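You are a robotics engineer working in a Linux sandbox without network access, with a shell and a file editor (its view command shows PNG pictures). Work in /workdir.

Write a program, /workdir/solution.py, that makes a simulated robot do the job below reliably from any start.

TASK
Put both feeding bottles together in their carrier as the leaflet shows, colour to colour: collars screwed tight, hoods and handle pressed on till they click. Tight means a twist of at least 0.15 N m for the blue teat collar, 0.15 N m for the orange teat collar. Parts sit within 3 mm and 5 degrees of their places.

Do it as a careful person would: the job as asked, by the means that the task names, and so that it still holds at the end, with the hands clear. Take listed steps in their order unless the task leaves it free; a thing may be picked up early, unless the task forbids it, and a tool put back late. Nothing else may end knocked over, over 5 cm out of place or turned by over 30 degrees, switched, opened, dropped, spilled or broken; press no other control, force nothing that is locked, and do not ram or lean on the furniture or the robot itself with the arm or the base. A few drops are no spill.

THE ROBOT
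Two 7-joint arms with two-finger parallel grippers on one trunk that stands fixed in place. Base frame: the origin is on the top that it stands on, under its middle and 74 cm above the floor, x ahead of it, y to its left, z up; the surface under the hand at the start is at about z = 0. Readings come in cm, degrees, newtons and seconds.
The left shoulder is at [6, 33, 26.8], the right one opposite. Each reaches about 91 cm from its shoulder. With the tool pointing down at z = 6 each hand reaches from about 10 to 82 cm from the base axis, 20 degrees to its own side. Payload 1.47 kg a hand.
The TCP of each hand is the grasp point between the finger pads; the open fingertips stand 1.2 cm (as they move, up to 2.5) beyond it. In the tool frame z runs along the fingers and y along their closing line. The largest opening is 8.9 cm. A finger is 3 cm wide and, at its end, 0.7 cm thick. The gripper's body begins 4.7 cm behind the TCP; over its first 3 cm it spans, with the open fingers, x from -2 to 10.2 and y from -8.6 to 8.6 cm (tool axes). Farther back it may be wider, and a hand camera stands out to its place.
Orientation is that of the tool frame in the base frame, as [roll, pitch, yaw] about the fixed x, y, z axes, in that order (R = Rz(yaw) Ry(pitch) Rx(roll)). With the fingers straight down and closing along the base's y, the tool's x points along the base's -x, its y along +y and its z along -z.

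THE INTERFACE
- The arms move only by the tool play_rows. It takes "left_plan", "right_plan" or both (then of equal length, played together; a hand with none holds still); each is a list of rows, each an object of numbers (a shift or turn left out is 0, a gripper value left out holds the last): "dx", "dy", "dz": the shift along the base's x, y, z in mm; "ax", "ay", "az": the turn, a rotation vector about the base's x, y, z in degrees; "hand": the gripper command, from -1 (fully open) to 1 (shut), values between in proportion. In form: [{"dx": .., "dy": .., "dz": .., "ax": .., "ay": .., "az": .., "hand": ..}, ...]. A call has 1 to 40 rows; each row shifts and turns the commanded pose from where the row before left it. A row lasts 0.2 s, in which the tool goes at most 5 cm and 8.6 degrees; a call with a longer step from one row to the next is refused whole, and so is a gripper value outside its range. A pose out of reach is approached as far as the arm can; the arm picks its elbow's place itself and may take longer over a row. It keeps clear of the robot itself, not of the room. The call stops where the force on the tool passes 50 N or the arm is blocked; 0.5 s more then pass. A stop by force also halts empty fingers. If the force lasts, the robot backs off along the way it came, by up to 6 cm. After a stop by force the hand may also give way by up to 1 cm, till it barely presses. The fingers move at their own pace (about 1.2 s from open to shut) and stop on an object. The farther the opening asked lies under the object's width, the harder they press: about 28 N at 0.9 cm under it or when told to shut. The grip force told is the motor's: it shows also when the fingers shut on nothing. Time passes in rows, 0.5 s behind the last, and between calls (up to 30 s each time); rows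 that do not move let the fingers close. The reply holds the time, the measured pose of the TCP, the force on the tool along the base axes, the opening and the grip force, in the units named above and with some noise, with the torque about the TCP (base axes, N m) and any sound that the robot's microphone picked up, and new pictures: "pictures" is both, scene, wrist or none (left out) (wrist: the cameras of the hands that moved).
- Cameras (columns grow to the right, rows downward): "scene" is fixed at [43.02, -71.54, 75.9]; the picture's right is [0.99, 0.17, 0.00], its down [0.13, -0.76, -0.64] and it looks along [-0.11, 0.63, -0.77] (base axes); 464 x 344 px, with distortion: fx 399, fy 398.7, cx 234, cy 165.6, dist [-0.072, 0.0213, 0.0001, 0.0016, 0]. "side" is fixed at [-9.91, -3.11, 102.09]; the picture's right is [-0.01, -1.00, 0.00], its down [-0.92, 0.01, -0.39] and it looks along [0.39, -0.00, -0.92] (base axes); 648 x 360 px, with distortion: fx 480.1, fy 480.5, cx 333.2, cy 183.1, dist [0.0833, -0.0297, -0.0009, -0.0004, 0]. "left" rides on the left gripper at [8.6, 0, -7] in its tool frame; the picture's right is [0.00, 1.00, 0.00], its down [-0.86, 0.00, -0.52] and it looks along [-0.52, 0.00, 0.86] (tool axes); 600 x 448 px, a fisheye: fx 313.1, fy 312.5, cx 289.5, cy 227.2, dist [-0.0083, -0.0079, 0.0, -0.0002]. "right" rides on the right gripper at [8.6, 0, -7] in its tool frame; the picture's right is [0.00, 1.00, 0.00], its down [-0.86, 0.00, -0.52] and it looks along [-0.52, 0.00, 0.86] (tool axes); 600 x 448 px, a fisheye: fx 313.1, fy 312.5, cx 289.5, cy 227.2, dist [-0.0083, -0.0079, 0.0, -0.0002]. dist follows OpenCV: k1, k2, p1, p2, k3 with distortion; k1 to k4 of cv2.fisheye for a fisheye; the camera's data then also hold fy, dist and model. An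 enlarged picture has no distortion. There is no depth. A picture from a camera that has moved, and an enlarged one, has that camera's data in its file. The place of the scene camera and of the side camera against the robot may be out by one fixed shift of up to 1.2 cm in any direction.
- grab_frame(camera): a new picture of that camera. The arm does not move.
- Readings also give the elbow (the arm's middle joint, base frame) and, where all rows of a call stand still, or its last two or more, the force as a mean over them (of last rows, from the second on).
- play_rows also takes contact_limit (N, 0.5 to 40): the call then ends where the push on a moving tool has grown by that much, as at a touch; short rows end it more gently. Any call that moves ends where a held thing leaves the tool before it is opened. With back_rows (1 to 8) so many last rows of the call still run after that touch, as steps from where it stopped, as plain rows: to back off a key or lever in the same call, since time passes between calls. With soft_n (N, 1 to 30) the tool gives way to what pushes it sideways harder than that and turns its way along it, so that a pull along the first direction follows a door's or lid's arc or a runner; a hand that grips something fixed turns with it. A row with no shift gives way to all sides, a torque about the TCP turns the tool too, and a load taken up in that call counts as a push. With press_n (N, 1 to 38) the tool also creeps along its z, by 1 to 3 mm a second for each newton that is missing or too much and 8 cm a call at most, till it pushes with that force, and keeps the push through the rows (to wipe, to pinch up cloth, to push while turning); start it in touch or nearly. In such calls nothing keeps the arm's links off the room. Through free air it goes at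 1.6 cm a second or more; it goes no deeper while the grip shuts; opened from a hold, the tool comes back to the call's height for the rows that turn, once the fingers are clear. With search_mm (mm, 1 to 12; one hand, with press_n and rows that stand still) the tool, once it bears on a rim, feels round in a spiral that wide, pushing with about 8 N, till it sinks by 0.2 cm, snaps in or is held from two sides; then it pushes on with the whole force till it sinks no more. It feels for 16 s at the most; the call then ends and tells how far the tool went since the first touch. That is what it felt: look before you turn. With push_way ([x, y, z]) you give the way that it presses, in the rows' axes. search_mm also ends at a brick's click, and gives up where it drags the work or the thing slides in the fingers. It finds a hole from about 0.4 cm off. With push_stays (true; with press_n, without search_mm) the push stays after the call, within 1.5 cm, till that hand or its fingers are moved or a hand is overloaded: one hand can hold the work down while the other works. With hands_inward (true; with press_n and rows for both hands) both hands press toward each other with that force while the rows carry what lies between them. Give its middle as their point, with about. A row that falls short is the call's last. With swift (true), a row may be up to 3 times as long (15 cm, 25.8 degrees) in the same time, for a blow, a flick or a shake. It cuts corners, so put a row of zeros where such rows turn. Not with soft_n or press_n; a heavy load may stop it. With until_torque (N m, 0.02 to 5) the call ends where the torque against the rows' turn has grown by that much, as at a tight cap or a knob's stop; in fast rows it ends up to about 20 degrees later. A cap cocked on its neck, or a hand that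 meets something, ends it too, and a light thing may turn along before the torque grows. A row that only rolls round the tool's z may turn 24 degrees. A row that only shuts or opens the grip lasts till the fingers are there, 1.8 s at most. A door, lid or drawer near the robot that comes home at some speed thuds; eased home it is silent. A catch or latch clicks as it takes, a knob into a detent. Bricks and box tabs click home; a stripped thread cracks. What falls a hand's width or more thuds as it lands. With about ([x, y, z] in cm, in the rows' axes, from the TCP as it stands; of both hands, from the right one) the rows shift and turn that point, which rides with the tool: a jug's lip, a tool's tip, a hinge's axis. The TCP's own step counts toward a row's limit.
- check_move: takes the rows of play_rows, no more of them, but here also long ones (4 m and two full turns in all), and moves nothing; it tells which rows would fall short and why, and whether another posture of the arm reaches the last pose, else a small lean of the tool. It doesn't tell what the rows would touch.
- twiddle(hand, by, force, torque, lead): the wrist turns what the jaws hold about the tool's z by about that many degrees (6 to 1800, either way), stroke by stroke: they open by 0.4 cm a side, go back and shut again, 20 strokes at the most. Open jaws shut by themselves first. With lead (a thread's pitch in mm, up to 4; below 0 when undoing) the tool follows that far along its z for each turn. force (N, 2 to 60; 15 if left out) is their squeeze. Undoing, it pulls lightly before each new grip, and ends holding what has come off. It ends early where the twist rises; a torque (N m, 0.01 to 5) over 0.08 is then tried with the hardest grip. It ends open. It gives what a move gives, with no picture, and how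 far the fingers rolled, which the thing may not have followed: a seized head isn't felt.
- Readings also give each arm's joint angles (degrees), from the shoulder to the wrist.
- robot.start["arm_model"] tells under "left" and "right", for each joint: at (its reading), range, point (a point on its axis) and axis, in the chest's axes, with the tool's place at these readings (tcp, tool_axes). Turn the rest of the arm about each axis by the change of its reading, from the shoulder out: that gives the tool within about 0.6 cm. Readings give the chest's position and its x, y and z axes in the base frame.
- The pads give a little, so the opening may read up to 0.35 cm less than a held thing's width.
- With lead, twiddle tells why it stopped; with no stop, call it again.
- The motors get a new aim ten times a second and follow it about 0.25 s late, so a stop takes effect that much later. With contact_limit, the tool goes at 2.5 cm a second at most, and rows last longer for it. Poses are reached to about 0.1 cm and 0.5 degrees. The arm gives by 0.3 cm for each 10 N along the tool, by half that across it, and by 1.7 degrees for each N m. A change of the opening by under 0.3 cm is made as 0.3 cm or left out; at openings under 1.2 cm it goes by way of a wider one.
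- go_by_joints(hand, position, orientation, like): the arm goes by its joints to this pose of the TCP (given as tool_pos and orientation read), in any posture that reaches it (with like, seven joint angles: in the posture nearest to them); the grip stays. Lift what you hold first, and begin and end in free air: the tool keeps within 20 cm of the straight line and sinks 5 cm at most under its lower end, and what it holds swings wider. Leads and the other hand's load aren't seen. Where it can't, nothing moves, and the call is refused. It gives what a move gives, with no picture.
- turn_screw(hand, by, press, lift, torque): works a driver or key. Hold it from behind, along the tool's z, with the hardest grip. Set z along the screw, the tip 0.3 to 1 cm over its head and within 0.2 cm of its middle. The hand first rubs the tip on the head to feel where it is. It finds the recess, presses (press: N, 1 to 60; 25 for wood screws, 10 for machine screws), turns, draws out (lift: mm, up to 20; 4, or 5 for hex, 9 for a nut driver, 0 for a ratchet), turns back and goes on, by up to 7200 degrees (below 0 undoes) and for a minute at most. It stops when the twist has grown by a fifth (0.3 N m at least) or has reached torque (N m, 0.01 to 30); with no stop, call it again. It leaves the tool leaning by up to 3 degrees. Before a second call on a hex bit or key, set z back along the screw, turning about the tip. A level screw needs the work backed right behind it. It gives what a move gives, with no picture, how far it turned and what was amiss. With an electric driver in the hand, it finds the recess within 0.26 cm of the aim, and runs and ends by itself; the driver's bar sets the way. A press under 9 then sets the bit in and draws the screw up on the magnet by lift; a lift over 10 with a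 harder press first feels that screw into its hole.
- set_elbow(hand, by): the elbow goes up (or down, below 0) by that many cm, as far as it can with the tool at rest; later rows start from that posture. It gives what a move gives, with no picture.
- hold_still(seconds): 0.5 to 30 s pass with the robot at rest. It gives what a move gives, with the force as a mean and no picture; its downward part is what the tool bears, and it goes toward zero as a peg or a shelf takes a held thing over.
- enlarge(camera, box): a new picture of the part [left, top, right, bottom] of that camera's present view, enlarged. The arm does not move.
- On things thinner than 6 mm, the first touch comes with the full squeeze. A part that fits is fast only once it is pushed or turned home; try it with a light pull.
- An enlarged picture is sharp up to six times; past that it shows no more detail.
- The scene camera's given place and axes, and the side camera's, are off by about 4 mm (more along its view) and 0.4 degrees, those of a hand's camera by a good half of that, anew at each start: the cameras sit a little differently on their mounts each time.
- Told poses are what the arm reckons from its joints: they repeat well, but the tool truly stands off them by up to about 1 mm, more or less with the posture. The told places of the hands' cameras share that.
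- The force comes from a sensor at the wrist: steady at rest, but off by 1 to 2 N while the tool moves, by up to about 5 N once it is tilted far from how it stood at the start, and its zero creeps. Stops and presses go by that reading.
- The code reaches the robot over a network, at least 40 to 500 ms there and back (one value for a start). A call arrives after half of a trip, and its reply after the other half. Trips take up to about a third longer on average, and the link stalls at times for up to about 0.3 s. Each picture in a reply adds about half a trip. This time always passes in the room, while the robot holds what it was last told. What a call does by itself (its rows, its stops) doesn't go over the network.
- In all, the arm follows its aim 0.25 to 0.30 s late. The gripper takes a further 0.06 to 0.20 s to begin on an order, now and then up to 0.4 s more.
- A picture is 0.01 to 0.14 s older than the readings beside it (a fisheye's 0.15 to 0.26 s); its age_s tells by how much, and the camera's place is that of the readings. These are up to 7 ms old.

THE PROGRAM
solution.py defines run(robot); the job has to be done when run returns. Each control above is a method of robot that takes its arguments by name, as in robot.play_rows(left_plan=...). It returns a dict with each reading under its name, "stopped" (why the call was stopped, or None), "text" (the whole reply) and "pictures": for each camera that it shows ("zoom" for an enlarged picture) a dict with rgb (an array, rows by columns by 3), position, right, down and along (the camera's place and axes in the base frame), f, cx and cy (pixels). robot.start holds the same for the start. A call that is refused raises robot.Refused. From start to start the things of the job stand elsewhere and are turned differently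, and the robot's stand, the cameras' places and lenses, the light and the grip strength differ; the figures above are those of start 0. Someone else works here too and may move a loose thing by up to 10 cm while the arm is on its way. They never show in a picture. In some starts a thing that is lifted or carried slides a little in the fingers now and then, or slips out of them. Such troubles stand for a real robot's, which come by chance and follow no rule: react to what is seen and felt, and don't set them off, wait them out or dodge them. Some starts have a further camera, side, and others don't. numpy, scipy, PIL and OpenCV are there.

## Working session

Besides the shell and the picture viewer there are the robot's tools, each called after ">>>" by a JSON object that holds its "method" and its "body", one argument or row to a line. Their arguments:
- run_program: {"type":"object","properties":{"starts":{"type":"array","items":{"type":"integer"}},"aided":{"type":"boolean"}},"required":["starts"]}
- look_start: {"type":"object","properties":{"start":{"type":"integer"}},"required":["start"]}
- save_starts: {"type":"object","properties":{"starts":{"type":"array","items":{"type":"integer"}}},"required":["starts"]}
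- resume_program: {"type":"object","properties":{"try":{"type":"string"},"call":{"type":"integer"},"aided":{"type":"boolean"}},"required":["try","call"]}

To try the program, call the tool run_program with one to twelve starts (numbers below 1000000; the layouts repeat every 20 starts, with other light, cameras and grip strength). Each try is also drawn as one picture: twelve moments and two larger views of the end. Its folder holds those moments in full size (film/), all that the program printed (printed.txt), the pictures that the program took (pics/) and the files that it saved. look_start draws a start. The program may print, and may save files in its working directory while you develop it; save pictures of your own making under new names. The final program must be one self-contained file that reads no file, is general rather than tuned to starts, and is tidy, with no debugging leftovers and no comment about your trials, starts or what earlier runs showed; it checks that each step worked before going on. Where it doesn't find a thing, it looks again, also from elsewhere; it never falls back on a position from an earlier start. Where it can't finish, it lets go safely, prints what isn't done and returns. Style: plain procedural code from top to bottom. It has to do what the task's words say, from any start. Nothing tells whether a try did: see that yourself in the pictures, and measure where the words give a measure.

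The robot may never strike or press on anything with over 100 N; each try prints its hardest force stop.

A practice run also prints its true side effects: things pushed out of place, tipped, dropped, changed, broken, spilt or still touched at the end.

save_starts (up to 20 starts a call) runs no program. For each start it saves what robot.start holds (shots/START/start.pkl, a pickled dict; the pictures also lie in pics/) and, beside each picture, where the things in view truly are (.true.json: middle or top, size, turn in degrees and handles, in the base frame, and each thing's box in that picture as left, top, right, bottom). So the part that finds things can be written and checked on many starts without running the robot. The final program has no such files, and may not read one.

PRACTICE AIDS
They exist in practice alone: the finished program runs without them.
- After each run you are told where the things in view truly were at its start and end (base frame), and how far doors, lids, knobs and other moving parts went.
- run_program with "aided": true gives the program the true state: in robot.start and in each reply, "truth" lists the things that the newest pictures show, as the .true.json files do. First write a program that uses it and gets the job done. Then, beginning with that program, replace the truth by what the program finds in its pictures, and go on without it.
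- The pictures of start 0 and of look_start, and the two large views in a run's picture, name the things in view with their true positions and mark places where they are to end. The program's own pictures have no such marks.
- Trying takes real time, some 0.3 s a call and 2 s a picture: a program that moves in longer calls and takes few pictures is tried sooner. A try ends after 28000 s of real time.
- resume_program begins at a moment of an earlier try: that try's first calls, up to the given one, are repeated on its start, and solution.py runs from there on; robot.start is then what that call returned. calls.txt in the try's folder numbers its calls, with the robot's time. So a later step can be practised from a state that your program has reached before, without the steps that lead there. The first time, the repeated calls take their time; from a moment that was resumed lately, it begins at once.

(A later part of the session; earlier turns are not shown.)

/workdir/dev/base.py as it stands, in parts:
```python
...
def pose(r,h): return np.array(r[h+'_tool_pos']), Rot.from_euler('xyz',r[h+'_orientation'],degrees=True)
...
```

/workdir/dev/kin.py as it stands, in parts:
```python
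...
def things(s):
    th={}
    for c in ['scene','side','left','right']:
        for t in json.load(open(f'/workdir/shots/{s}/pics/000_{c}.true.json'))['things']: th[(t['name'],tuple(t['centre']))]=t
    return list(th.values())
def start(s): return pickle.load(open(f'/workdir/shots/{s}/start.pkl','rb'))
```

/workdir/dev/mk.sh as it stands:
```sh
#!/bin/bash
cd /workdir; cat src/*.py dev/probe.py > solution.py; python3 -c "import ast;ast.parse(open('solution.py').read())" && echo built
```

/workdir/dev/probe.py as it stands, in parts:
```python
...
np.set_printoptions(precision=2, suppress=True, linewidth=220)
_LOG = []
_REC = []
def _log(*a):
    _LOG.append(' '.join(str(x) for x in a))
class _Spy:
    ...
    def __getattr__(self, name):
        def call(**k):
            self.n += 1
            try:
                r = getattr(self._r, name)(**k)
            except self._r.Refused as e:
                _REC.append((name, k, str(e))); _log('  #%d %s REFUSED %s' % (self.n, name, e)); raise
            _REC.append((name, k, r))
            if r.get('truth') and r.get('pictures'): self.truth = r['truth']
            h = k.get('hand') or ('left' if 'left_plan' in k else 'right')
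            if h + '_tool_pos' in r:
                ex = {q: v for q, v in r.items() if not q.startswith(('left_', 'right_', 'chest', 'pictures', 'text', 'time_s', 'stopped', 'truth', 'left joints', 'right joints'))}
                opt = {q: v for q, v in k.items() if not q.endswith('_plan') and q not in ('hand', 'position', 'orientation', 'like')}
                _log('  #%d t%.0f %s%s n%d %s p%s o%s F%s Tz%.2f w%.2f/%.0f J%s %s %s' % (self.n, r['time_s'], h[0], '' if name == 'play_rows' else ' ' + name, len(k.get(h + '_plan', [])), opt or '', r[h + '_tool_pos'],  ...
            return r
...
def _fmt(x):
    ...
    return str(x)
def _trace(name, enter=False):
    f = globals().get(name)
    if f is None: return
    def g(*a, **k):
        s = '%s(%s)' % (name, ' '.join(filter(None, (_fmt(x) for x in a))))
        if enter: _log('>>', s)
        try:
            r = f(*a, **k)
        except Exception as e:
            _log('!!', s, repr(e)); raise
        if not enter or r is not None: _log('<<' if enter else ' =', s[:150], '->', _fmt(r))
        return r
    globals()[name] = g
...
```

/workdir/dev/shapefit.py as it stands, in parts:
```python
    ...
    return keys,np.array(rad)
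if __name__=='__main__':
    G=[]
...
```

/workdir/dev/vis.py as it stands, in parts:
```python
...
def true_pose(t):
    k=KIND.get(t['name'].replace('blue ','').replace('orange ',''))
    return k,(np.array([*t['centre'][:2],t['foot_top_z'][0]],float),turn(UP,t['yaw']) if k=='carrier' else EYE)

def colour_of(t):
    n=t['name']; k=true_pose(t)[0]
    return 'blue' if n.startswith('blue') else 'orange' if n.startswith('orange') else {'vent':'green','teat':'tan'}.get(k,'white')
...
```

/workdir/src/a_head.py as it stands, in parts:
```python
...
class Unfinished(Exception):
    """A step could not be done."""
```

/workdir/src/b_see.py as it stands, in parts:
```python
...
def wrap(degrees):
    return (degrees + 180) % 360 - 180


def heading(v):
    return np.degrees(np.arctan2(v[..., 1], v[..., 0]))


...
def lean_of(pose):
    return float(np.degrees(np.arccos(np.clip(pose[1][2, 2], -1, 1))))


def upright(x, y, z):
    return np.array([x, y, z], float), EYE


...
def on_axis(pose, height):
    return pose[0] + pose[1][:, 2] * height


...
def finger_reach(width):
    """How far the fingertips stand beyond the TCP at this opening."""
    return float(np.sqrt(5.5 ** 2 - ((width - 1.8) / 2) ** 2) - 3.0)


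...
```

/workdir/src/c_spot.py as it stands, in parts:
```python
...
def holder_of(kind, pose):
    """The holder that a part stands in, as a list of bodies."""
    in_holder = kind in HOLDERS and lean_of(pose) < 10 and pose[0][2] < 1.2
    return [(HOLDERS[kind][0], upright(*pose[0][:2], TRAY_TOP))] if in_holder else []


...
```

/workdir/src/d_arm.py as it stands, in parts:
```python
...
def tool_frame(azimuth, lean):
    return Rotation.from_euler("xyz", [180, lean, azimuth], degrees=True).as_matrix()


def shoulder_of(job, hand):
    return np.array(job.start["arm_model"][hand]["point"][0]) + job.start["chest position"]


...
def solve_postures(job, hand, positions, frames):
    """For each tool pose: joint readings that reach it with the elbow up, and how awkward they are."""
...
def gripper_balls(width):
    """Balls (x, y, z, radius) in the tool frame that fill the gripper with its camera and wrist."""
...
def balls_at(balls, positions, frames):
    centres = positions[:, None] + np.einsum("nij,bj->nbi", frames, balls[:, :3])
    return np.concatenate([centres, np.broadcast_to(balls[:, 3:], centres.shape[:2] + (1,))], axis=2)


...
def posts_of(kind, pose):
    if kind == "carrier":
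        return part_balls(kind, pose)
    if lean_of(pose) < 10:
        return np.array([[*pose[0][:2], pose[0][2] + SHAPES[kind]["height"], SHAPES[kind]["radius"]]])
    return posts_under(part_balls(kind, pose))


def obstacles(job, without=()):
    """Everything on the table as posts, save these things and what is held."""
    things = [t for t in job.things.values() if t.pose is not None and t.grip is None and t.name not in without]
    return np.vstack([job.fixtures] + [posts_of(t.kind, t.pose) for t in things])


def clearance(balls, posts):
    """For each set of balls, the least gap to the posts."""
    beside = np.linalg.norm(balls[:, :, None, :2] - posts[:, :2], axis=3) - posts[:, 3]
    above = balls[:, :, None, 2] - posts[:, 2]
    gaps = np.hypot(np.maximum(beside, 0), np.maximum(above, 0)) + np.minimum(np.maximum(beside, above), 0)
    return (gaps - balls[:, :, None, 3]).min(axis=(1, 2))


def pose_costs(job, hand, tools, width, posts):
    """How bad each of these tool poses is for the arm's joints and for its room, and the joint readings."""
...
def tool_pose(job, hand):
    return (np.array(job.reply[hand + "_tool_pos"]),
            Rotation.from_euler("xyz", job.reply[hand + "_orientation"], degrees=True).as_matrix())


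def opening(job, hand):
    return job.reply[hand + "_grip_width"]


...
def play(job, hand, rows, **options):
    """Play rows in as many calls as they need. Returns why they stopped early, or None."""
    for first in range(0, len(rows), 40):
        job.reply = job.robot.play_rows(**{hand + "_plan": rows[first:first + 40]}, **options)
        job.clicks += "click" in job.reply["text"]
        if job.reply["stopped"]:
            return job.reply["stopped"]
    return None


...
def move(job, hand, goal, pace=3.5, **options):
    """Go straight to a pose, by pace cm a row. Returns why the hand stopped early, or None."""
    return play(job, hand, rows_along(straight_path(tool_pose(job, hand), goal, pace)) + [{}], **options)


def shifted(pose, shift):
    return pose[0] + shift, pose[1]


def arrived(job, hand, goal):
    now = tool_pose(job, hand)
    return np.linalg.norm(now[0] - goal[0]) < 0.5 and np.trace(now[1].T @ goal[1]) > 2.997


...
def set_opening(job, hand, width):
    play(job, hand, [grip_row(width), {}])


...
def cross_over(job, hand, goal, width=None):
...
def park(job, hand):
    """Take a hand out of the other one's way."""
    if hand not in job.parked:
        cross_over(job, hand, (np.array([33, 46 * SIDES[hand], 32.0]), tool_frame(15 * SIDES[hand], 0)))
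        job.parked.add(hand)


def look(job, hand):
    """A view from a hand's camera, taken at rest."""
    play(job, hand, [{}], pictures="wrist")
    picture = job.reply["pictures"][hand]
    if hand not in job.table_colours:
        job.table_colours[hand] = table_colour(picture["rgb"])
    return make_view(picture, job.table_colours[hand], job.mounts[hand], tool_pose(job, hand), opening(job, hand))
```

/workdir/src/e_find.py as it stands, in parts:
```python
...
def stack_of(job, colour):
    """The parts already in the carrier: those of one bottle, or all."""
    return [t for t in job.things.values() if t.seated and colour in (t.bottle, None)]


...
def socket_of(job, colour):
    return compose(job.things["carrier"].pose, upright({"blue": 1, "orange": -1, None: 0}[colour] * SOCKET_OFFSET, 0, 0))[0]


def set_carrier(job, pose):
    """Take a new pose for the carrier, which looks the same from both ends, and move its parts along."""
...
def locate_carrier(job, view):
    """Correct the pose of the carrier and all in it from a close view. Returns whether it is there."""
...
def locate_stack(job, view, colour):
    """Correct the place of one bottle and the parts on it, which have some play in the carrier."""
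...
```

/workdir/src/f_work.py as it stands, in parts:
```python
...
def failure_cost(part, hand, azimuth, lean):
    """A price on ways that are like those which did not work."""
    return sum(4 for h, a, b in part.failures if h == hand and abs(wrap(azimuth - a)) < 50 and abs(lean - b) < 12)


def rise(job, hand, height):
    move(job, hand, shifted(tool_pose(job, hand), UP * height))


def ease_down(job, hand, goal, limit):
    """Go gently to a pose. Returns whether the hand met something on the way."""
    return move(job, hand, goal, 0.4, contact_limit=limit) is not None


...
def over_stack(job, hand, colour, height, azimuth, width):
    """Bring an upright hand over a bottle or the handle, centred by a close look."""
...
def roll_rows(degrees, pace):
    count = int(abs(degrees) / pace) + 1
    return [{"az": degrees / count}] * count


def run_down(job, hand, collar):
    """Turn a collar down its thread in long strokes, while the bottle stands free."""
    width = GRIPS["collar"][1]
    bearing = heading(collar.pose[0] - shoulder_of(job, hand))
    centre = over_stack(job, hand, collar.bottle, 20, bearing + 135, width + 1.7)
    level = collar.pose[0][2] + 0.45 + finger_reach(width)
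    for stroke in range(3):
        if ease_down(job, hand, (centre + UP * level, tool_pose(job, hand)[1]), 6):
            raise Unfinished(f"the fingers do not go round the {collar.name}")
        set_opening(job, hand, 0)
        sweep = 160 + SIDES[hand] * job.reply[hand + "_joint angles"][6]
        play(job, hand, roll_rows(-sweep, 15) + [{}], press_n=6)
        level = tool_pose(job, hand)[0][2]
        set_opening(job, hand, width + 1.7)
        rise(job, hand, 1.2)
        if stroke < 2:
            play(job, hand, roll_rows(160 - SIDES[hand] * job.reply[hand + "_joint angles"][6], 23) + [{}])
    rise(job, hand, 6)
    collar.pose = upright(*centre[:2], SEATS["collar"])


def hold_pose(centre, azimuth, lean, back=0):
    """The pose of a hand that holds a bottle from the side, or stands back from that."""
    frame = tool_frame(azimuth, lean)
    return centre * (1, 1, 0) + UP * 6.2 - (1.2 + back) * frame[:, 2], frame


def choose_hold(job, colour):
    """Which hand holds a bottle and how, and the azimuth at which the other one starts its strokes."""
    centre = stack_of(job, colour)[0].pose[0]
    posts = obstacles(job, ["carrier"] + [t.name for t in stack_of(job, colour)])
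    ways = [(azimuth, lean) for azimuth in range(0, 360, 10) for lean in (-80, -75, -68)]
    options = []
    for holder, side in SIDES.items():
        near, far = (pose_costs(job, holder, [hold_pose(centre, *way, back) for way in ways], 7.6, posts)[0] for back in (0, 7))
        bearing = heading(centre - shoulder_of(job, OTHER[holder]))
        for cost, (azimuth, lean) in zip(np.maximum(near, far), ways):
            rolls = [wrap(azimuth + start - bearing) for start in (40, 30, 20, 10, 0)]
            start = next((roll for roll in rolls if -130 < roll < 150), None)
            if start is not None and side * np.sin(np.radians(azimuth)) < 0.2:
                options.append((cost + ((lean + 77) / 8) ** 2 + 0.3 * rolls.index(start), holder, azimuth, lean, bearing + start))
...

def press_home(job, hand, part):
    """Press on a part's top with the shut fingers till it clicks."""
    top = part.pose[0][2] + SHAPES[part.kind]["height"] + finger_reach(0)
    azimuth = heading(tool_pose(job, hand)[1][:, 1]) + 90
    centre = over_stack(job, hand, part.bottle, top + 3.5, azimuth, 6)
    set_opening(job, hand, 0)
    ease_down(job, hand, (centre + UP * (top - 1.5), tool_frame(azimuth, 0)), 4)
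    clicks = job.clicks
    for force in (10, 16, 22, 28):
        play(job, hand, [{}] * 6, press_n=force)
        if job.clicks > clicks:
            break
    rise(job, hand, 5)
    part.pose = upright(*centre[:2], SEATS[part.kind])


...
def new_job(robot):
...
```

>>> {"method": "resume_program", "body": {
  "try": "014_start1",
  "call": 169,
  "aided": true
}}

```text
start 1: the program ran to its end; ended at 510 s after 114 calls; force stops 0; side effects: feed blue is still touched; feed blue collar is still touched; picture: runs/017_start1/film.png
truly, at the start (base frame, cm): bottle carrier middle [32.2, 2.7, 1.7], turned 56.0 degrees; blue feeding bottle middle [40.6, 47.7, 5.7], turned -98.0 degrees; vent tube middle [40.5, 39.7, 4.6], turned 82.0 degrees; teat middle [31.5, 32.8, 2.5], turned 82.0 degrees; orange feeding bottle middle [34.8, -35.4, 5.7], turned -94.0 degrees; vent tube middle [43.3, -28.0, 4.6], turned 86.0 degrees; teat middle [36.0, -19.4, 2.5], turned 86.0 degrees; blue teat collar middle [26.9, -33.8, 1.6], turned 86.0 degrees; blue bottle hood middle [25.6, 48.7, 2.7], turned 82.0 degrees; orange teat collar middle [23.8, 34.9, 1.6], turned 82.0 degrees; orange bottle hood middle [27.9, -19.8, 2.7], turned 86.0 degrees; carrier handle middle [42.7, -36.5, 9.7], turned 86.0 degrees; green drying tray middle [32.6, 40.7, 3.0], turned -98.0 degrees; bottle leaflet middle [62.5, 6.0, 13.3], turned -90.0 degrees; purple drying tray middle [35.4, -27.4, 3.0], turned -94.0 degrees
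truly, at the end (base frame, cm): bottle carrier middle [32.4, 3.0, 1.7], turned 54.0 degrees; blue feeding bottle middle [35.7, 7.5, 5.8], turned 59.0 degrees; vent tube middle [35.7, 7.5, 8.8], turned 164.0 degrees; teat middle [35.7, 7.4, 13.4], turned 152.0 degrees; orange feeding bottle middle [29.2, -1.5, 5.8], turned -106.0 degrees; vent tube middle [29.3, -1.5, 8.8], turned 91.0 degrees; teat middle [29.3, -1.5, 13.4], turned 76.0 degrees; blue teat collar middle [35.7, 7.5, 11.2], turned -41.0 degrees; blue bottle hood middle [25.6, 48.7, 2.7], turned 82.0 degrees; orange teat collar middle [23.8, 34.9, 1.6], turned 82.0 degrees; orange bottle hood middle [27.9, -19.8, 2.7], turned 86.0 degrees; carrier handle middle [42.7, -36.5, 9.7], turned 86.0 degrees; bottle leaflet middle [62.5, 6.0, 13.3], turned -90.0 degrees; green drying tray middle [32.6, 40.7, 3.0], turned -98.0 degrees; purple drying tray middle [35.4, -27.4, 3.0], turned -94.0 degrees

regrip
-114.7 [0.27, 0.32] (-99.0, 67.0)  | undo first
-113.5 [-0.16, -0.03] (-100.0, 68.0)  | -112.2 [-0.1, 0.0] (-99.0, 68.0)  | -111.0 [-0.46, -0.34] (-99.0, 68.0)  | -109.6 [-0.45, -0.24] (-98.0, 68.0)  | -106.8 [-0.69, -0.4] (-97.0, 68.0)  | -103.5 [-0.59, -0.47] (-95.0, 68.0)  | -100.8 [-0.58, -0.48] (-94.0, 68.0)  | -97.6 [-0.48, -0.28] (-91.0, 68.0)  | -94.3 [-0.27, -0.15] (-88.0, 68.0)  | -90.9 [-0.06, -0.04] (-84.0, 68.0)  | -87.9 [-0.03, -0.02] (-80.0, 67.0)  | -84.8 [0.01, -0.01] (-77.0, 67.0)  | -82.1 [0.02, -0.01] (-74.0, 67.0)  | -78.9 [-0.02, 0.0] (-71.0, 67.0)  | 
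regrip
-76.1 [0.04, 0.04] (-71.0, 67.0)  | forward
-79.0 [0.04, 0.02] (-73.0, 67.0)  | -81.7 [-0.01, 0.03] (-76.0, 67.0)  | -84.8 [0.03, 0.02] (-79.0, 67.0)  | -87.9 [0.09, 0.1] (-82.0, 67.0)  | -90.6 [0.25, 0.16] (-85.0, 67.0)  | -93.6 [0.23, 0.16] (-86.0, 67.0)  | -96.5 [0.19, 0.18] (-86.0, 67.0)  | -99.5 [0.35, 0.29] (-89.0, 67.0)  | -102.1 [0.51, 0.35] (-91.0, 67.0)  | -105.0 [0.7, 0.63] (-92.0, 66.0)  | -107.9 [0.8, 0.72] (-93.0, 65.0)  | -111.0 [0.7, 0.65] (-94.0, 63.0)  | -114.2 [0.62, 0.57] (-95.0, 61.0)  | -116.9 [0.61, 0.46] (-98.0, 61.0)  | -120.0 [0.79, 0.74] (-98.0, 59.0)  | -122.8 [0.68, 0.6] (-99.0, 59.0)  | -126.0 [0.6, 0.48] (-100.0, 59.0)  | -129.1 [0.49, 0.49] (-100.0, 59.0)  | -132.2 [0.44, 0.45] (-100.0, 59.0)  | -135.3 [0.4, 0.3] (-100.0, 59.0)  |
```

```bash
cd /workdir && cat > tmp/h1.py <<'E'
import sys; sys.path.insert(0,'/workdir/dev')
from vis import *
import kin
def gap(a,b):
    return (np.linalg.norm(a[:,None,:3]-b[:,:3],axis=2)-a[:,None,3]-b[:,3]).min()
c=np.zeros(3)
for lean in (45,50,55,60):
  for zc,back in ((5.9,1.2),(5.9,1.5),(6.3,1.5)):
    f=tool_frame(180,lean); H=(c+UP*zc-back*f[:,2],f); hb=balls_at(gripper_balls(5.1),H[0][None],H[1][None])[0]
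    print(lean,zc,back,[round(float(gap(hb,balls_at(gripper_balls(6.4),np.array([[0,0,12.55]]),tool_frame(az,0)[None])[0])),1) for az in (0,10,20,30,40,50,60)],'low tip %.1f cam %.1f'%((hb[:9,2]-hb[:9,3]).min(),(hb[:,2]-hb[:,3])[-4:].min()),'collar %.1f'%clearance(hb[None,9:15],np.array([[0,0,12.3,2.4]]))[0])
E
python3 tmp/h1.py
```

```text
45 5.9 1.2 [1.0, 0.8, 0.3, -0.2, -0.5, -0.7, -1.2] low tip 4.3 cam 4.0 collar 0.7
45 5.9 1.5 [0.9, 0.7, 0.5, 0.0, -0.3, -0.6, -1.1] low tip 4.5 cam 4.2 collar 0.8
45 6.3 1.5 [0.6, 0.3, 0.2, -0.0, -0.3, -0.7, -1.2] low tip 4.9 cam 4.6 collar 0.8
50 5.9 1.2 [1.3, 1.1, 0.9, 0.4, 0.1, 0.1, -0.4] low tip 4.2 cam 2.8 collar 0.8
50 5.9 1.5 [1.3, 1.0, 0.9, 0.6, 0.3, 0.2, -0.3] low tip 4.4 cam 3.0 collar 1.0
50 6.3 1.5 [1.0, 0.6, 0.5, 0.5, 0.2, 0.1, -0.4] low tip 4.8 cam 3.4 collar 1.0
55 5.9 1.2 [1.6, 1.4, 1.3, 1.0, 0.7, 0.5, 0.1] low tip 4.2 cam 1.6 collar 0.9
55 5.9 1.5 [1.6, 1.3, 1.2, 1.2, 0.9, 0.7, 0.3] low tip 4.4 cam 1.7 collar 1.1
55 6.3 1.5 [1.3, 1.0, 0.8, 0.9, 0.7, 0.6, 0.2] low tip 4.8 cam 2.1 collar 1.1
60 5.9 1.2 [1.9, 1.7, 1.6, 1.4, 1.1, 1.0, 0.6] low tip 4.2 cam 0.4 collar 1.0
60 5.9 1.5 [1.9, 1.6, 1.5, 1.5, 1.4, 1.2, 0.8] low tip 4.3 cam 0.5 collar 1.2
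60 6.3 1.5 [1.5, 1.3, 1.1, 1.1, 1.2, 1.1, 0.7] low tip 4.7 cam 0.9 collar 1.2
```

```bash
cd /workdir && cat > tmp/h2.py <<'E'
import sys; sys.path.insert(0,'/workdir/dev')
from vis import *
import kin
class R: pass
def fake_job(s):
    r=R(); r.start=kin.start(s); job=new_job(r); T={}
    for t in kin.things(s)+kin.things(s+20)+kin.things(s): T[(t['name'],round(t['centre'][0]/3),round(t['centre'][1]/3))]=t
    for t in T.values():
        k,p=true_pose(t)
        if k:
            n=k if k in('carrier','handle') else (colour_of(t) if k not in('vent','teat') else ('blue' if p[0][1]>0 else 'orange'))+' '+k
            job.things[n].pose=p
            for h,pl in holder_of(k,p): job.fixtures=np.vstack([job.fixtures,posts_of(h,pl)])
        elif 'leaflet' in t['name']:
            x=t['centre'][0]-9.6; job.fixtures=np.vstack([job.fixtures,[(x+2+d,y,2+1.4*d,2) for y in np.arange(-21,22,3)+t['centre'][1] for d in range(0,19,3)]])
    set_carrier(job,job.things['carrier'].pose); return job
if __name__=='__main__':
  for s in range(20):
    job=fake_job(s)
    for c in ('blue','orange'):
        for k in ('bottle','vent','teat'):
            p=job.things[f'{c} {k}']; p.seated=True; p.pose=upright(*socket_of(job,c)[:2],SEATS[k])
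    out=[]
    for c in ('blue','orange'):
        p=job.things[c+' collar']; p.seated=True; p.pose=upright(*socket_of(job,c)[:2],9.9); centre=p.pose[0]*(1,1,0)
        posts=obstacles(job,["carrier"]+[t.name for t in stack_of(job,c)]); A=np.arange(0,360,10)
        for fam,leans in (('up',(-82,-78,-74)),('dn',(54,))):
            opts=[]
            for holder,side in SIDES.items():
                tc,tq=pose_costs(job,OTHER[holder],[(centre+UP*12.5,tool_frame(a,0)) for a in A],6.4,posts)
                ways=[(a,l) for a in A for l in leans]
                P=lambda a,l,b: hold_pose(centre-UP*0,a+180*(l>0),l,b+0.3)
                (near,q),(far,_)=(pose_costs(job,holder,[P(a,l,b) for a,l in ways],7.6,posts) for b in (0,7))
                for cost,(a,l),qq in zip(np.maximum(near,far),ways,q):
                    for st in (40,30,20,10,0,-10):
                        i,j=(a+st)//10%36,(a+st-30)//10%36
                        if abs(tq[i,6]-tq[j,6])<60 and side*np.sin(np.radians(a))<0.2:
                            opts.append((cost+max(tc[i],tc[j])+((st-15)/20)**2*(1 if l<-75 else 2.5),holder[0],int(a),l,st,int(qq[6]),int(qq[4]),int(tq[j,6])))
            o=min(opts); out.append(f'{c[0]}{fam} {o[0]:.1f}{o[1:]}')
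    print(s,' | '.join(out).replace("'",'').replace(', ',','))
E
python3 tmp/h2.py
```

```text
0 bup 9.4(r,100,-74,10,-173,110,144) | bdn 3.9(l,260,54,20,23,108,163) | oup 3.3(l,220,-78,-10,-150,49,-129) | odn 1.1(l,270,54,20,27,107,150)
1 bup 3.4(l,240,-78,30,-156,54,161) | bdn 0.8(l,280,54,20,26,104,143) | oup 2.6(r,140,-82,40,-153,45,-153) | odn 0.9(r,20,54,10,-23,-113,56)
2 bup 3.9(l,270,-74,20,-167,110,149) | bdn 1.0(l,270,54,20,28,105,149) | oup 1.2(r,110,-74,10,-152,66,134) | odn 0.8(r,80,54,10,31,99,104)
3 bup 0.2(r,350,-78,10,149,-65,12) | bdn 0.8(r,0,54,10,-39,-69,22) | oup 0.9(r,110,-74,10,-153,91,122) | odn 0.8(r,100,54,10,39,93,112)
4 bup 1.2(l,210,-74,10,-156,32,-119) | bdn 1.0(l,210,54,10,20,43,-119) | oup 4.9(r,130,-78,40,-159,62,-161) | odn 0.8(l,180,54,10,22,28,-102)
5 bup 3.1(l,260,-74,20,-163,103,154) | bdn 0.8(l,10,54,10,-35,-73,55) | oup 0.9(l,250,-74,20,-148,82,150) | odn 0.8(r,70,54,10,28,105,99)
6 bup 6.9(l,230,-78,-10,-160,54,-128) | bdn 2.2(r,30,54,10,-25,-118,64) | oup 3.1(r,110,-78,0,-160,78,126) | odn 0.9(r,90,54,10,30,100,116)
7 bup 4.0(l,230,-78,-10,-158,49,-129) | bdn 0.8(r,350,54,20,-34,-66,29) | oup 4.6(r,130,-78,40,-159,54,-159) | odn 0.8(l,170,54,20,24,26,-106)
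8 bup 0.1(r,350,-78,20,148,-65,19) | bdn 0.8(l,180,54,20,12,18,-103) | oup 2.4(r,140,-74,20,-152,56,-161) | odn 0.8(l,180,54,20,20,26,-111)
9 bup 0.8(r,350,-74,10,151,-62,20) | bdn 0.8(r,350,54,10,-36,-60,20) | oup 3.7(r,90,-74,10,-166,115,117) | odn 0.9(r,90,54,10,28,109,117)
10 bup 3.2(l,220,-82,-10,-155,48,-120) | bdn 1.2(r,30,54,10,-22,-120,68) | oup 2.9(l,240,-78,40,-156,74,152) | odn 0.9(r,80,54,10,25,108,113)
11 bup 0.9(r,350,-74,20,154,-74,22) | bdn 0.8(l,0,54,20,-26,-97,66) | oup 4.5(r,120,-78,-10,-158,62,132) | odn 0.8(l,10,54,10,-34,-75,56)
12 bup 0.1(r,0,-78,10,147,-77,8) | bdn 0.8(r,0,54,10,-47,-65,8) | oup 0.2(r,110,-74,10,-147,89,111) | odn 0.8(r,90,54,10,40,102,91)
13 bup 4.4(r,100,-74,10,-166,108,131) | bdn 0.9(l,190,54,10,22,31,-111) | oup 7.3(r,110,-74,0,-172,103,146) | odn 2.5(r,110,54,0,25,102,146)
14 bup 1.8(r,110,-78,0,-156,73,123) | bdn 0.9(l,270,54,20,33,95,142) | oup 6.2(r,90,-74,10,-171,103,126) | odn 0.8(l,10,54,10,-33,-71,59)
15 bup 5.7(l,240,-74,0,-169,97,-142) | bdn 2.0(l,260,54,20,20,125,149) | oup 2.0(l,240,-74,20,-159,87,151) | odn 0.8(l,180,54,10,32,32,-112)
16 bup 3.3(l,270,-74,20,-165,113,145) | bdn 0.8(l,270,54,20,30,106,145) | oup 6.2(l,270,-74,20,-170,131,150) | odn 1.9(l,270,54,20,21,127,150)
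17 bup 5.9(l,230,-74,10,-163,73,-145) | bdn 1.8(l,260,54,20,24,112,155) | oup 3.4(l,240,-78,40,-159,78,152) | odn 0.8(l,180,54,10,30,29,-114)
18 bup 4.2(l,220,-82,0,-157,46,-124) | bdn 4.6(l,230,54,0,26,64,-134) | oup 4.4(l,240,-78,40,-159,72,158) | odn 0.8(l,180,54,10,26,27,-110)
19 bup 1.9(l,260,-74,20,-159,89,151) | bdn 0.9(l,270,54,20,33,96,142) | oup 6.1(l,280,-74,20,-168,138,139) | odn 0.8(l,10,54,10,-33,-70,59)
```

```bash
cd /workdir && tail -1 runs/014_start0/log.txt; for r in 014_start0 014_start1; do grep -E "press_n': 6\}|measure_seat\(.* collar" runs/$r/log.txt | sed -E 's/.*p\[[^,]*, [^,]*, ([0-9.]*)\].*/\1/; s/.*-> \(True,<\[(.*)\].*/| \1:/' | tr '\n' ' '; echo; grep heard runs/$r/log.txt | cut -c1-60; done
python3 - <<'E'
s=open('/workdir/src/d_arm.py').read()
s=s.replace('''        job.clicks += "click" in job.reply["text"]
''','''        job.clicks += any(sound in str(job.reply.get("heard")) for sound in ("click", "snap"))
''')
open('/workdir/src/d_arm.py','w').write(s)
s=open('/workdir/src/f_work.py').read()
a=s.index('def run_down'); b=s.index('def press_home')
s=s[:a]+'''def run_down(job, hand, collar):
    """Turn a collar down its thread in long strokes with a light grip, while the bottle stands free."""
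    width, side = GRIPS["collar"][1], SIDES[hand]
    bearing = heading(collar.pose[0] - shoulder_of(job, hand))
    centre = over_stack(job, hand, collar.bottle, 20, bearing + 135, width + 1.7)
    level = collar.pose[0][2] + 0.45 + finger_reach(width)
    for stroke in range(3):
        if stroke:
            rise(job, hand, 1.2)
            play(job, hand, roll_rows(160 - side * job.reply[hand + "_joint angles"][6], 23) + [{}])
        if ease_down(job, hand, (centre + UP * level, tool_pose(job, hand)[1]), 6):
            raise Unfinished(f"the fingers do not go round the {collar.name}")
        set_opening(job, hand, width - 0.4)
        play(job, hand, roll_rows(-160 - side * job.reply[hand + "_joint angles"][6], 15) + [{}], press_n=4)
        set_opening(job, hand, width + 1.7)
        level = max(tool_pose(job, hand)[0][2], SEATS["collar"] + 0.45 + finger_reach(width))
    rise(job, hand, 7)
    collar.pose = upright(*centre[:2], SEATS["collar"])


def hold_pose(centre, azimuth, back=0):
    """The pose of a hand that holds a bottle slantwise from this side, or stands back from that."""
    frame = tool_frame(azimuth, 54)
    return centre * (1, 1, 0) + UP * 5.9 - (1.4 + back) * frame[:, 2], frame


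def choose_hold(job, collar):
    """Which hand holds a bottle and from which side, and the azimuth at which the other starts its strokes."""
    centre, azimuths = collar.pose[0] * (1, 1, 0), np.arange(0, 360, 10)
    posts = obstacles(job)
    posts = posts[(np.linalg.norm(posts[:, :2] - centre[:2], axis=1) > 1) & (posts[:, 2] > 0.5)]
    options = []
    for holder, side in SIDES.items():
        near, far = (pose_costs(job, holder, [hold_pose(centre, a, back) for a in azimuths], 7.2, posts)[0] for back in (0, 7))
        turning, joints = pose_costs(job, OTHER[holder], [(centre + UP * 12.5, tool_frame(a, 0)) for a in azimuths], 6.4, posts)
        for cost, azimuth in zip(np.maximum(near, far), azimuths):
            cost += (wrap(azimuth - 90 * side) / 60) ** 4 + failure_cost(collar, holder, azimuth, 54)
            for start in (30, 20, 10, 0):
                first, last = (int(azimuth + 180 + start - stroke) // 10 % 36 for stroke in (0, 30))
                if abs(joints[first, 6] - joints[last, 6]) < 60:
                    options.append((cost + max(turning[first], turning[last]) + ((start - 15) / 15) ** 2,
                                    holder, azimuth, azimuths[first]))
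    if min(options)[0] > 60:
        raise Unfinished(f"the {collar.bottle} bottle cannot be held")
    return min(options)[1:]


def take_hold(job, holder, colour, azimuth):
    """Grip a bottle between the carrier and its collar. Returns whether the hand holds it."""
    bottle = stack_of(job, colour)[0]
    back = hold_pose(bottle.pose[0], azimuth, 7)
    high = shifted(back, UP * 17)
    park(job, OTHER[holder])
    park(job, holder)
    job.parked.discard(holder)
    joints = solve_postures(job, holder, high[0][None], high[1][None])[0][0]
    try:
        job.reply = job.robot.go_by_joints(hand=holder, position=high[0].tolist(), like=joints.tolist(),
                                           orientation=Rotation.from_matrix(high[1]).as_euler("xyz", degrees=True).tolist())
    except job.robot.Refused:
        cross_over(job, holder, high)
    set_opening(job, holder, 7.2)
    move(job, holder, back)
    view = look(job, holder)
    if not arrived(job, holder, back) or not locate_carrier(job, view):
        return False
    locate_stack(job, view, colour)
    move(job, holder, hold_pose(bottle.pose[0], azimuth, 4.5), 2)
    grip = hold_pose(bottle.pose[0], azimuth)
    if ease_down(job, holder, grip, 7) or not arrived(job, holder, grip):
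        return False
    set_opening(job, holder, 0)
    return abs(opening(job, holder) - 5.1) < 0.3


def leave_hold(job, holder):
    set_opening(job, holder, 7.2)
    tool = tool_pose(job, holder)
    move(job, holder, shifted(tool, -7 * tool[1][:, 2]), 2)
    rise(job, holder, 17)


def twist_tight(job, hand, holder, collar, azimuth):
    """Turn a collar on its held bottle till it stands a twist well over what is asked. Returns that twist."""
    width = GRIPS["collar"][1]
    job.parked.add(holder)
    centre = over_stack(job, hand, collar.bottle, 21, azimuth, width + 1.7)
    job.parked.discard(holder)
    grasp = centre + UP * (SEATS["collar"] + 0.5 + finger_reach(width)), tool_frame(azimuth, 0)
    best = 0
    for _ in range(14):
        if ease_down(job, hand, grasp, 6):
            break
        zero = job.reply[hand + "_torque"][2]
        set_opening(job, hand, 0)
        turned, felt = 0, False
        while turned < 27 and best < TIGHT_TORQUE:
            if felt:
                play(job, hand, [{"az": -1.5}] + [{}] * 4)
                best = max(best, job.reply[hand + "_torque"][2] - zero)
            else:
                felt = play(job, hand, roll_rows(turned - 30, 1.6), until_torque=0.12) is not None
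            turned = wrap(azimuth - heading(tool_pose(job, hand)[1][:, 0]))
        set_opening(job, hand, width + 1.7)
        if best >= TIGHT_TORQUE:
            break
        move(job, hand, shifted(grasp, UP * 0.4))
    rise(job, hand, 10)
    return best


def tighten(job, collar):
    """Screw a collar tight with one hand while the other keeps its bottle from turning."""
    for _ in range(4):
        holder, azimuth, start = choose_hold(job, collar)
        collar.failures.append((holder, azimuth, 54))
        twist = take_hold(job, holder, collar.bottle, azimuth) and twist_tight(job, OTHER[holder], holder, collar, start)
        park(job, OTHER[holder])
        leave_hold(job, holder)
        if twist >= 0.7 * TIGHT_TORQUE:
            return
    raise Unfinished(f"the {collar.name} is not tight")


'''+s[b:]
open('/workdir/src/f_work.py','w').write(s)
s=open('/workdir/dev/probe.py').read()
s=s.replace('''            if r.get('truth') and r.get('pictures'): self.truth = r['truth']
''','''            if r.get('truth') and r.get('pictures'): self.truth = _G['truth'] = r['truth']
''').replace('_LOG = []','_LOG = []\n_G = {}')
s=s.replace('''        if not enter or r is not None: _log('<<' if enter else ' =', s[:150], '->', _fmt(r))
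''','''        if not enter or r is not None: _log('<<' if enter else ' =', s[:150], '->', _fmt(r), _err(name, a))
''')
s=s.replace('def _trace(','''_NAMES = {'bottle': 'feeding bottle', 'vent': 'vent tube', 'teat': 'teat', 'collar': 'teat collar', 'hood': 'bottle hood', 'handle': 'carrier handle', 'carrier': 'bottle carrier'}
def _err(name, a):
    if not _G.get('truth') or name not in ('locate_part', 'locate_carrier', 'locate_stack', 'measure_grip', 'measure_seat'): return ''
    job = a[0]; t = job.things['carrier'] if name == 'locate_carrier' else stack_of(job, a[2])[0] if name == 'locate_stack' else a[2]
    if t.pose is None: return ''
    mid = on_axis(t.pose, 1.7 if t.kind == 'carrier' else SHAPES[t.kind]['height'] / 2)
    c = [x for x in _G['truth'] if x['name'] in (_NAMES[t.kind], t.colour + ' ' + _NAMES[t.kind])]
    if not c: return 'ERR unseen'
    x = min(c, key=lambda x: np.linalg.norm(mid - x['centre']))
    return 'ERR %s %s tilt %.0f/%s' % (t.kind, ' '.join('%.2f' % e for e in mid - x['centre']), lean_of(t.pose), x['tilt'])
def _trace(''')
open('/workdir/dev/probe.py','w').write(s)
E
dev/mk.sh
```

```text
real 1449 cpu 32
| 21.59  0.47 10.63: 13.01 12.73 12.69 | 32.88 -0.85 10.58: 13.04 12.73 12.7 
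  #258 t627 l n6 {'press_n': 10} p[22.06, 0.59, 18.84] o[-0.
  #285 t684 r n6 {'press_n': 16} p[33.23, -0.81, 18.89] o[-0
| 35.55  7.31 10.57: 13.05 12.7 12.63 | 29.05 -1.51 10.51: 13.08 12.75 12.67 
  #260 t601 l n6 {'press_n': 16} p[36.08, 7.39, 18.87] o[0.0
  #286 t652 r n6 {'press_n': 16} p[29.39, -1.32, 18.86] o[-0
built
```

>>> {"method": "run_program", "body": {
  "starts": [0,2,3,4,5,6],
  "aided": true
}}

```text
start 0: the program ran to its end; ended at 718 s after 310 calls; force stops 0; side effects: none; picture: runs/018_start0/film.png
truly, at the start (base frame, cm): bottle carrier middle [27.1, -0.2, 1.7], turned -7.0 degrees; blue feeding bottle middle [34.4, 38.5, 5.7], turned -66.0 degrees; vent tube middle [38.5, 31.6, 4.6], turned 114.0 degrees; teat middle [34.4, 21.1, 2.5], turned 114.0 degrees; orange feeding bottle middle [31.3, -44.6, 5.7], turned -95.0 degrees; vent tube middle [40.0, -37.3, 4.6], turned 85.0 degrees; teat middle [32.7, -28.6, 2.5], turned 85.0 degrees; blue teat collar middle [23.5, -42.9, 1.6], turned 85.0 degrees; blue bottle hood middle [21.1, 31.6, 2.7], turned 114.0 degrees; orange teat collar middle [26.7, 18.7, 1.6], turned 114.0 degrees; orange bottle hood middle [24.7, -28.9, 2.7], turned 85.0 degrees; carrier handle middle [39.3, -45.8, 9.7], turned 85.0 degrees; bottle leaflet middle [60.8, -11.7, 13.3], turned -89.0 degrees; green drying tray middle [31.2, 28.4, 3.0], turned -66.0 degrees; purple drying tray middle [32.0, -36.6, 3.0], turned -95.0 degrees
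truly, at the end (base frame, cm): bottle carrier middle [27.3, -0.2, 1.7], turned -7.0 degrees; blue feeding bottle middle [21.7, 0.5, 5.8], turned -47.0 degrees; vent tube middle [21.7, 0.5, 8.8], turned -156.0 degrees; teat middle [21.8, 0.5, 13.4], turned 156.0 degrees; orange feeding bottle middle [32.8, -0.9, 5.8], turned 32.0 degrees; vent tube middle [32.8, -0.9, 8.8], turned 150.0 degrees; teat middle [32.8, -0.9, 13.4], turned 108.0 degrees; blue teat collar middle [21.7, 0.5, 11.1], turned -149.0 degrees; blue bottle hood middle [21.8, 0.5, 14.2], turned -166.0 degrees; orange teat collar middle [32.8, -0.9, 11.1], turned -72.0 degrees; orange bottle hood middle [32.8, -0.9, 14.1], turned 81.0 degrees; carrier handle middle [27.3, -0.2, 10.5], turned -179.0 degrees; purple drying tray middle [32.0, -36.6, 3.0], turned -95.0 degrees; green drying tray middle [31.2, 28.4, 3.0], turned -66.0 degrees

start 2: the program ran to its end; ended at 686 s after 318 calls; force stops 0; side effects: none; picture: runs/018_start2/film.png
truly, at the start (base frame, cm): bottle carrier middle [38.8, -2.6, 1.7], turned -22.0 degrees; blue feeding bottle middle [34.7, 41.8, 5.7], turned -63.0 degrees; vent tube middle [39.2, 35.1, 4.6], turned 117.0 degrees; teat middle [35.6, 24.4, 2.5], turned 117.0 degrees; orange feeding bottle middle [33.3, -38.4, 5.7], turned -102.0 degrees; vent tube middle [42.7, -32.1, 4.6], turned 78.0 degrees; teat middle [36.5, -22.7, 2.5], turned 78.0 degrees; blue teat collar middle [25.7, -35.8, 1.6], turned 78.0 degrees; blue bottle hood middle [21.8, 34.2, 2.7], turned 117.0 degrees; orange teat collar middle [28.0, 21.7, 1.6], turned 117.0 degrees; orange bottle hood middle [28.5, -22.1, 2.7], turned 78.0 degrees; carrier handle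 middle [41.0, -40.5, 9.7], turned 78.0 degrees; green drying tray middle [32.0, 31.5, 3.0], turned -63.0 degrees; bottle leaflet middle [62.5, 1.0, 13.3], turned -90.0 degrees; purple drying tray middle [34.9, -30.5, 3.0], turned -102.0 degrees
truly, at the end (base frame, cm): bottle carrier middle [38.7, -2.4, 1.7], turned -22.0 degrees; blue feeding bottle middle [33.5, -0.4, 5.8], turned -45.0 degrees; teat middle [33.5, -0.3, 13.4], turned 160.0 degrees; orange feeding bottle middle [43.9, -4.5, 5.8], turned 174.0 degrees; vent tube middle [44.0, -4.5, 8.8], turned 106.0 degrees; teat middle [43.9, -4.5, 13.4], turned 95.0 degrees; blue teat collar middle [33.5, -0.4, 11.1], turned -11.0 degrees; blue bottle hood middle [33.5, -0.4, 14.1], turned 172.0 degrees; orange teat collar middle [43.9, -4.5, 11.1], turned -81.0 degrees; orange bottle hood middle [43.9, -4.5, 14.1], turned 84.0 degrees; carrier handle middle [38.7, -2.4, 10.5], turned 133.0 degrees; green drying tray middle [32.0, 31.5, 3.0], turned -64.0 degrees; purple drying tray middle [34.9, -30.5, 3.0], turned -102.0 degrees

start 3: the program ran to its end; ended at 720 s after 310 calls; force stops 0; side effects: none; picture: runs/018_start3/film.png
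truly, at the start (base frame, cm): bottle carrier middle [32.4, 13.3, 1.7], turned -4.0 degrees; blue feeding bottle middle [39.2, 55.8, 5.7], turned -78.0 degrees; vent tube middle [41.8, 48.2, 4.6], turned 102.0 degrees; teat middle [35.6, 38.7, 2.5], turned 102.0 degrees; orange feeding bottle middle [32.9, -28.9, 5.7], turned -91.0 degrees; vent tube middle [41.0, -21.1, 4.6], turned 89.0 degrees; teat middle [33.1, -12.9, 2.5], turned 89.0 degrees; blue teat collar middle [24.9, -27.8, 1.6], turned 89.0 degrees; blue bottle hood middle [24.7, 51.8, 2.7], turned 102.0 degrees; orange teat collar middle [27.6, 38.1, 1.6], turned 102.0 degrees; orange bottle hood middle [25.1, -13.8, 2.7], turned 89.0 degrees; carrier handle middle [40.9, -29.6, 9.7], turned 89.0 degrees; bottle leaflet middle [62.4, 12.6, 13.3], turned -89.0 degrees; green drying tray middle [34.0, 46.6, 3.0], turned -78.0 degrees; purple drying tray middle [33.0, -20.9, 3.0], turned -91.0 degrees
truly, at the end (base frame, cm): bottle carrier middle [32.9, 13.3, 1.7], turned -5.0 degrees; blue feeding bottle middle [27.4, 13.8, 5.8], turned 39.0 degrees; vent tube middle [27.4, 13.9, 8.8], turned -82.0 degrees; teat middle [27.4, 13.8, 13.4], turned -113.0 degrees; orange feeding bottle middle [38.5, 12.8, 5.8], turned 32.0 degrees; vent tube middle [38.5, 12.8, 8.8], turned 74.0 degrees; teat middle [38.5, 12.8, 13.4], turned 96.0 degrees; blue teat collar middle [27.4, 13.8, 11.1], turned 68.0 degrees; blue bottle hood middle [27.4, 13.8, 14.1], turned 167.0 degrees; orange teat collar middle [38.5, 12.8, 11.1], turned -107.0 degrees; orange bottle hood middle [38.5, 12.8, 14.1], turned 84.0 degrees; carrier handle middle [32.9, 13.3, 10.5], turned 14.0 degrees; green drying tray middle [34.0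, 46.6, 3.0], turned -78.0 degrees; purple drying tray middle [33.0, -21.0, 3.0], turned -91.0 degrees

start 4: the program ran to its end; ended at 781 s after 316 calls; force stops 0; side effects: none; picture: runs/018_start4/film.png
truly, at the start (base frame, cm): bottle carrier middle [24.5, 5.6, 1.7], turned 125.0 degrees; blue feeding bottle middle [38.2, 40.9, 5.7], turned -100.0 degrees; vent tube middle [37.8, 32.8, 4.6], turned 80.0 degrees; teat middle [28.6, 26.3, 2.5], turned 80.0 degrees; orange feeding bottle middle [29.2, -41.8, 5.7], turned -81.0 degrees; vent tube middle [35.9, -32.7, 4.6], turned 99.0 degrees; teat middle [26.8, -26.0, 2.5], turned 99.0 degrees; blue teat collar middle [21.1, -42.0, 1.6], turned 99.0 degrees; blue bottle hood middle [23.2, 42.4, 2.7], turned 80.0 degrees; orange teat collar middle [20.9, 28.6, 1.6], turned 80.0 degrees; orange bottle hood middle [19.1, -28.2, 2.7], turned 99.0 degrees; carrier handle middle [37.2, -41.1, 9.7], turned 99.0 degrees; bottle leaflet middle [57.5, 1.0, 13.3], turned -90.0 degrees; green drying tray middle [29.9, 34.1, 3.0], turned -100.0 degrees
truly, at the end (base frame, cm): bottle carrier middle [24.9, 5.5, 1.7], turned 125.0 degrees; blue feeding bottle middle [21.7, 10.1, 5.8], turned -16.0 degrees; vent tube middle [21.7, 10.0, 8.8], turned 178.0 degrees; teat middle [21.7, 10.1, 13.4], turned -168.0 degrees; orange feeding bottle middle [28.2, 0.9, 5.8], turned 33.0 degrees; vent tube middle [28.1, 0.9, 8.8], turned 140.0 degrees; teat middle [28.1, 0.8, 13.4], turned 112.0 degrees; blue teat collar middle [21.7, 10.1, 11.1], turned 45.0 degrees; blue bottle hood middle [21.8, 10.1, 14.2], turned 81.0 degrees; orange teat collar middle [28.2, 0.9, 11.1], turned -107.0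 degrees; orange bottle hood middle [28.2, 0.9, 14.2], turned 99.0 degrees; carrier handle middle [24.9, 5.5, 10.5], turned 128.0 degrees; green drying tray middle [29.9, 34.1, 3.0], turned -100.0 degrees; purple drying tray middle [27.9, -33.9, 3.0], turned -81.0 degrees

start 5: the program ran to its end; ended at 683 s after 316 calls; force stops 0; side effects: none; picture: runs/018_start5/film.png
truly, at the start (base frame, cm): bottle carrier middle [38.7, -7.9, 1.7], turned -29.0 degrees; blue feeding bottle middle [44.1, 36.9, 5.7], turned -99.0 degrees; vent tube middle [43.8, 28.8, 4.6], turned 81.0 degrees; teat middle [34.7, 22.1, 2.5], turned 81.0 degrees; orange feeding bottle middle [32.5, -43.9, 5.7], turned -99.0 degrees; vent tube middle [41.6, -37.3, 4.6], turned 81.0 degrees; teat middle [35.0, -28.1, 2.5], turned 81.0 degrees; blue teat collar middle [24.7, -41.6, 1.6], turned 81.0 degrees; blue bottle hood middle [29.1, 38.2, 2.7], turned 81.0 degrees; orange teat collar middle [27.0, 24.3, 1.6], turned 81.0 degrees; orange bottle hood middle [27.0, -27.8, 2.7], turned 81.0 degrees; carrier handle middle [40.3, -45.7, 9.7], turned 81.0 degrees; bottle leaflet middle [62.5, -4.0, 13.3], turned -90.0 degrees; purple drying tray middle [33.7, -36.0, 3.0], turned -99.0 degrees; green drying tray middle [35.9, 30.0, 3.0], turned -99.0 degrees
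truly, at the end (base frame, cm): bottle carrier middle [39.1, -8.3, 1.7], turned -30.0 degrees; blue feeding bottle middle [34.2, -5.5, 5.8], turned -98.0 degrees; vent tube middle [34.3, -5.5, 8.8], turned 121.0 degrees; teat middle [34.2, -5.5, 13.4], turned 105.0 degrees; orange feeding bottle middle [44.1, -11.1, 5.8], turned 15.0 degrees; vent tube middle [44.1, -11.0, 8.8], turned 103.0 degrees; teat middle [44.1, -11.1, 13.4], turned 108.0 degrees; blue teat collar middle [34.2, -5.5, 11.1], turned 173.0 degrees; blue bottle hood middle [34.2, -5.5, 14.1], turned 127.0 degrees; orange teat collar middle [44.1, -11.1, 11.1], turned -146.0 degrees; orange bottle hood middle [44.1, -11.1, 14.1], turned 79.0 degrees; carrier handle middle [39.1, -8.3, 10.5], turned 138.0 degrees; purple drying tray middle [33.7, -36.0, 3.0], turned -99.0 degrees; green drying tray middle [35.9, 30.1, 3.0], turned -99.0 degrees

start 6: the program ran to its end; ended at 547 s after 231 calls; force stops 0; side effects: none; picture: runs/018_start6/film.png
truly, at the start (base frame, cm): bottle carrier middle [31.7, 2.6, 1.7], turned -22.0 degrees; blue feeding bottle middle [41.7, 37.2, 5.7], turned -104.0 degrees; vent tube middle [40.8, 29.2, 4.6], turned 76.0 degrees; teat middle [31.1, 23.3, 2.5], turned 76.0 degrees; orange feeding bottle middle [32.1, -33.8, 5.7], turned -88.0 degrees; vent tube middle [39.8, -25.5, 4.6], turned 92.0 degrees; teat middle [31.5, -17.8, 2.5], turned 92.0 degrees; blue teat collar middle [24.1, -33.0, 1.6], turned 92.0 degrees; blue bottle hood middle [26.8, 39.8, 2.7], turned 76.0 degrees; orange teat collar middle [23.6, 26.2, 1.6], turned 76.0 degrees; orange bottle hood middle [23.6, -19.1, 2.7], turned 92.0 degrees; carrier handle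 middle [40.1, -34.0, 9.7], turned 92.0 degrees; bottle leaflet middle [61.3, 4.2, 13.3], turned -88.0 degrees; green drying tray middle [33.0, 31.1, 3.0], turned -104.0 degrees; purple drying tray middle [31.8, -25.8, 3.0], turned -88.0 degrees
truly, at the end (base frame, cm): bottle carrier middle [32.1, 2.7, 1.7], turned -23.0 degrees; blue feeding bottle middle [27.0, 4.9, 5.8], turned -77.0 degrees; vent tube middle [26.9, 4.9, 8.8], turned 162.0 degrees; teat middle [27.0, 4.9, 13.4], turned 78.0 degrees; orange feeding bottle middle [37.2, 0.5, 5.8], turned -65.0 degrees; vent tube middle [37.2, 0.5, 8.8], turned 105.0 degrees; teat middle [37.3, 0.5, 13.4], turned 94.0 degrees; blue teat collar middle [27.0, 4.9, 11.1], turned 26.0 degrees; blue bottle hood middle [26.8, 39.8, 2.7], turned 76.0 degrees; orange teat collar middle [37.2, 0.5, 11.7], turned 78.0 degrees; orange bottle hood middle [23.6, -19.0, 2.7], turned 92.0 degrees; carrier handle middle [40.2, -33.9, 9.7], turned 92.0 degrees; green drying tray middle [33.0, 31.1, 3.0], turned -104.0 degrees; purple drying tray middle [31.9, -25.7, 3.0], turned -88.0 degrees
Stopped: the orange collar is nowhere to be seen. Not done: orange collar, blue hood, orange hood, handle.
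```

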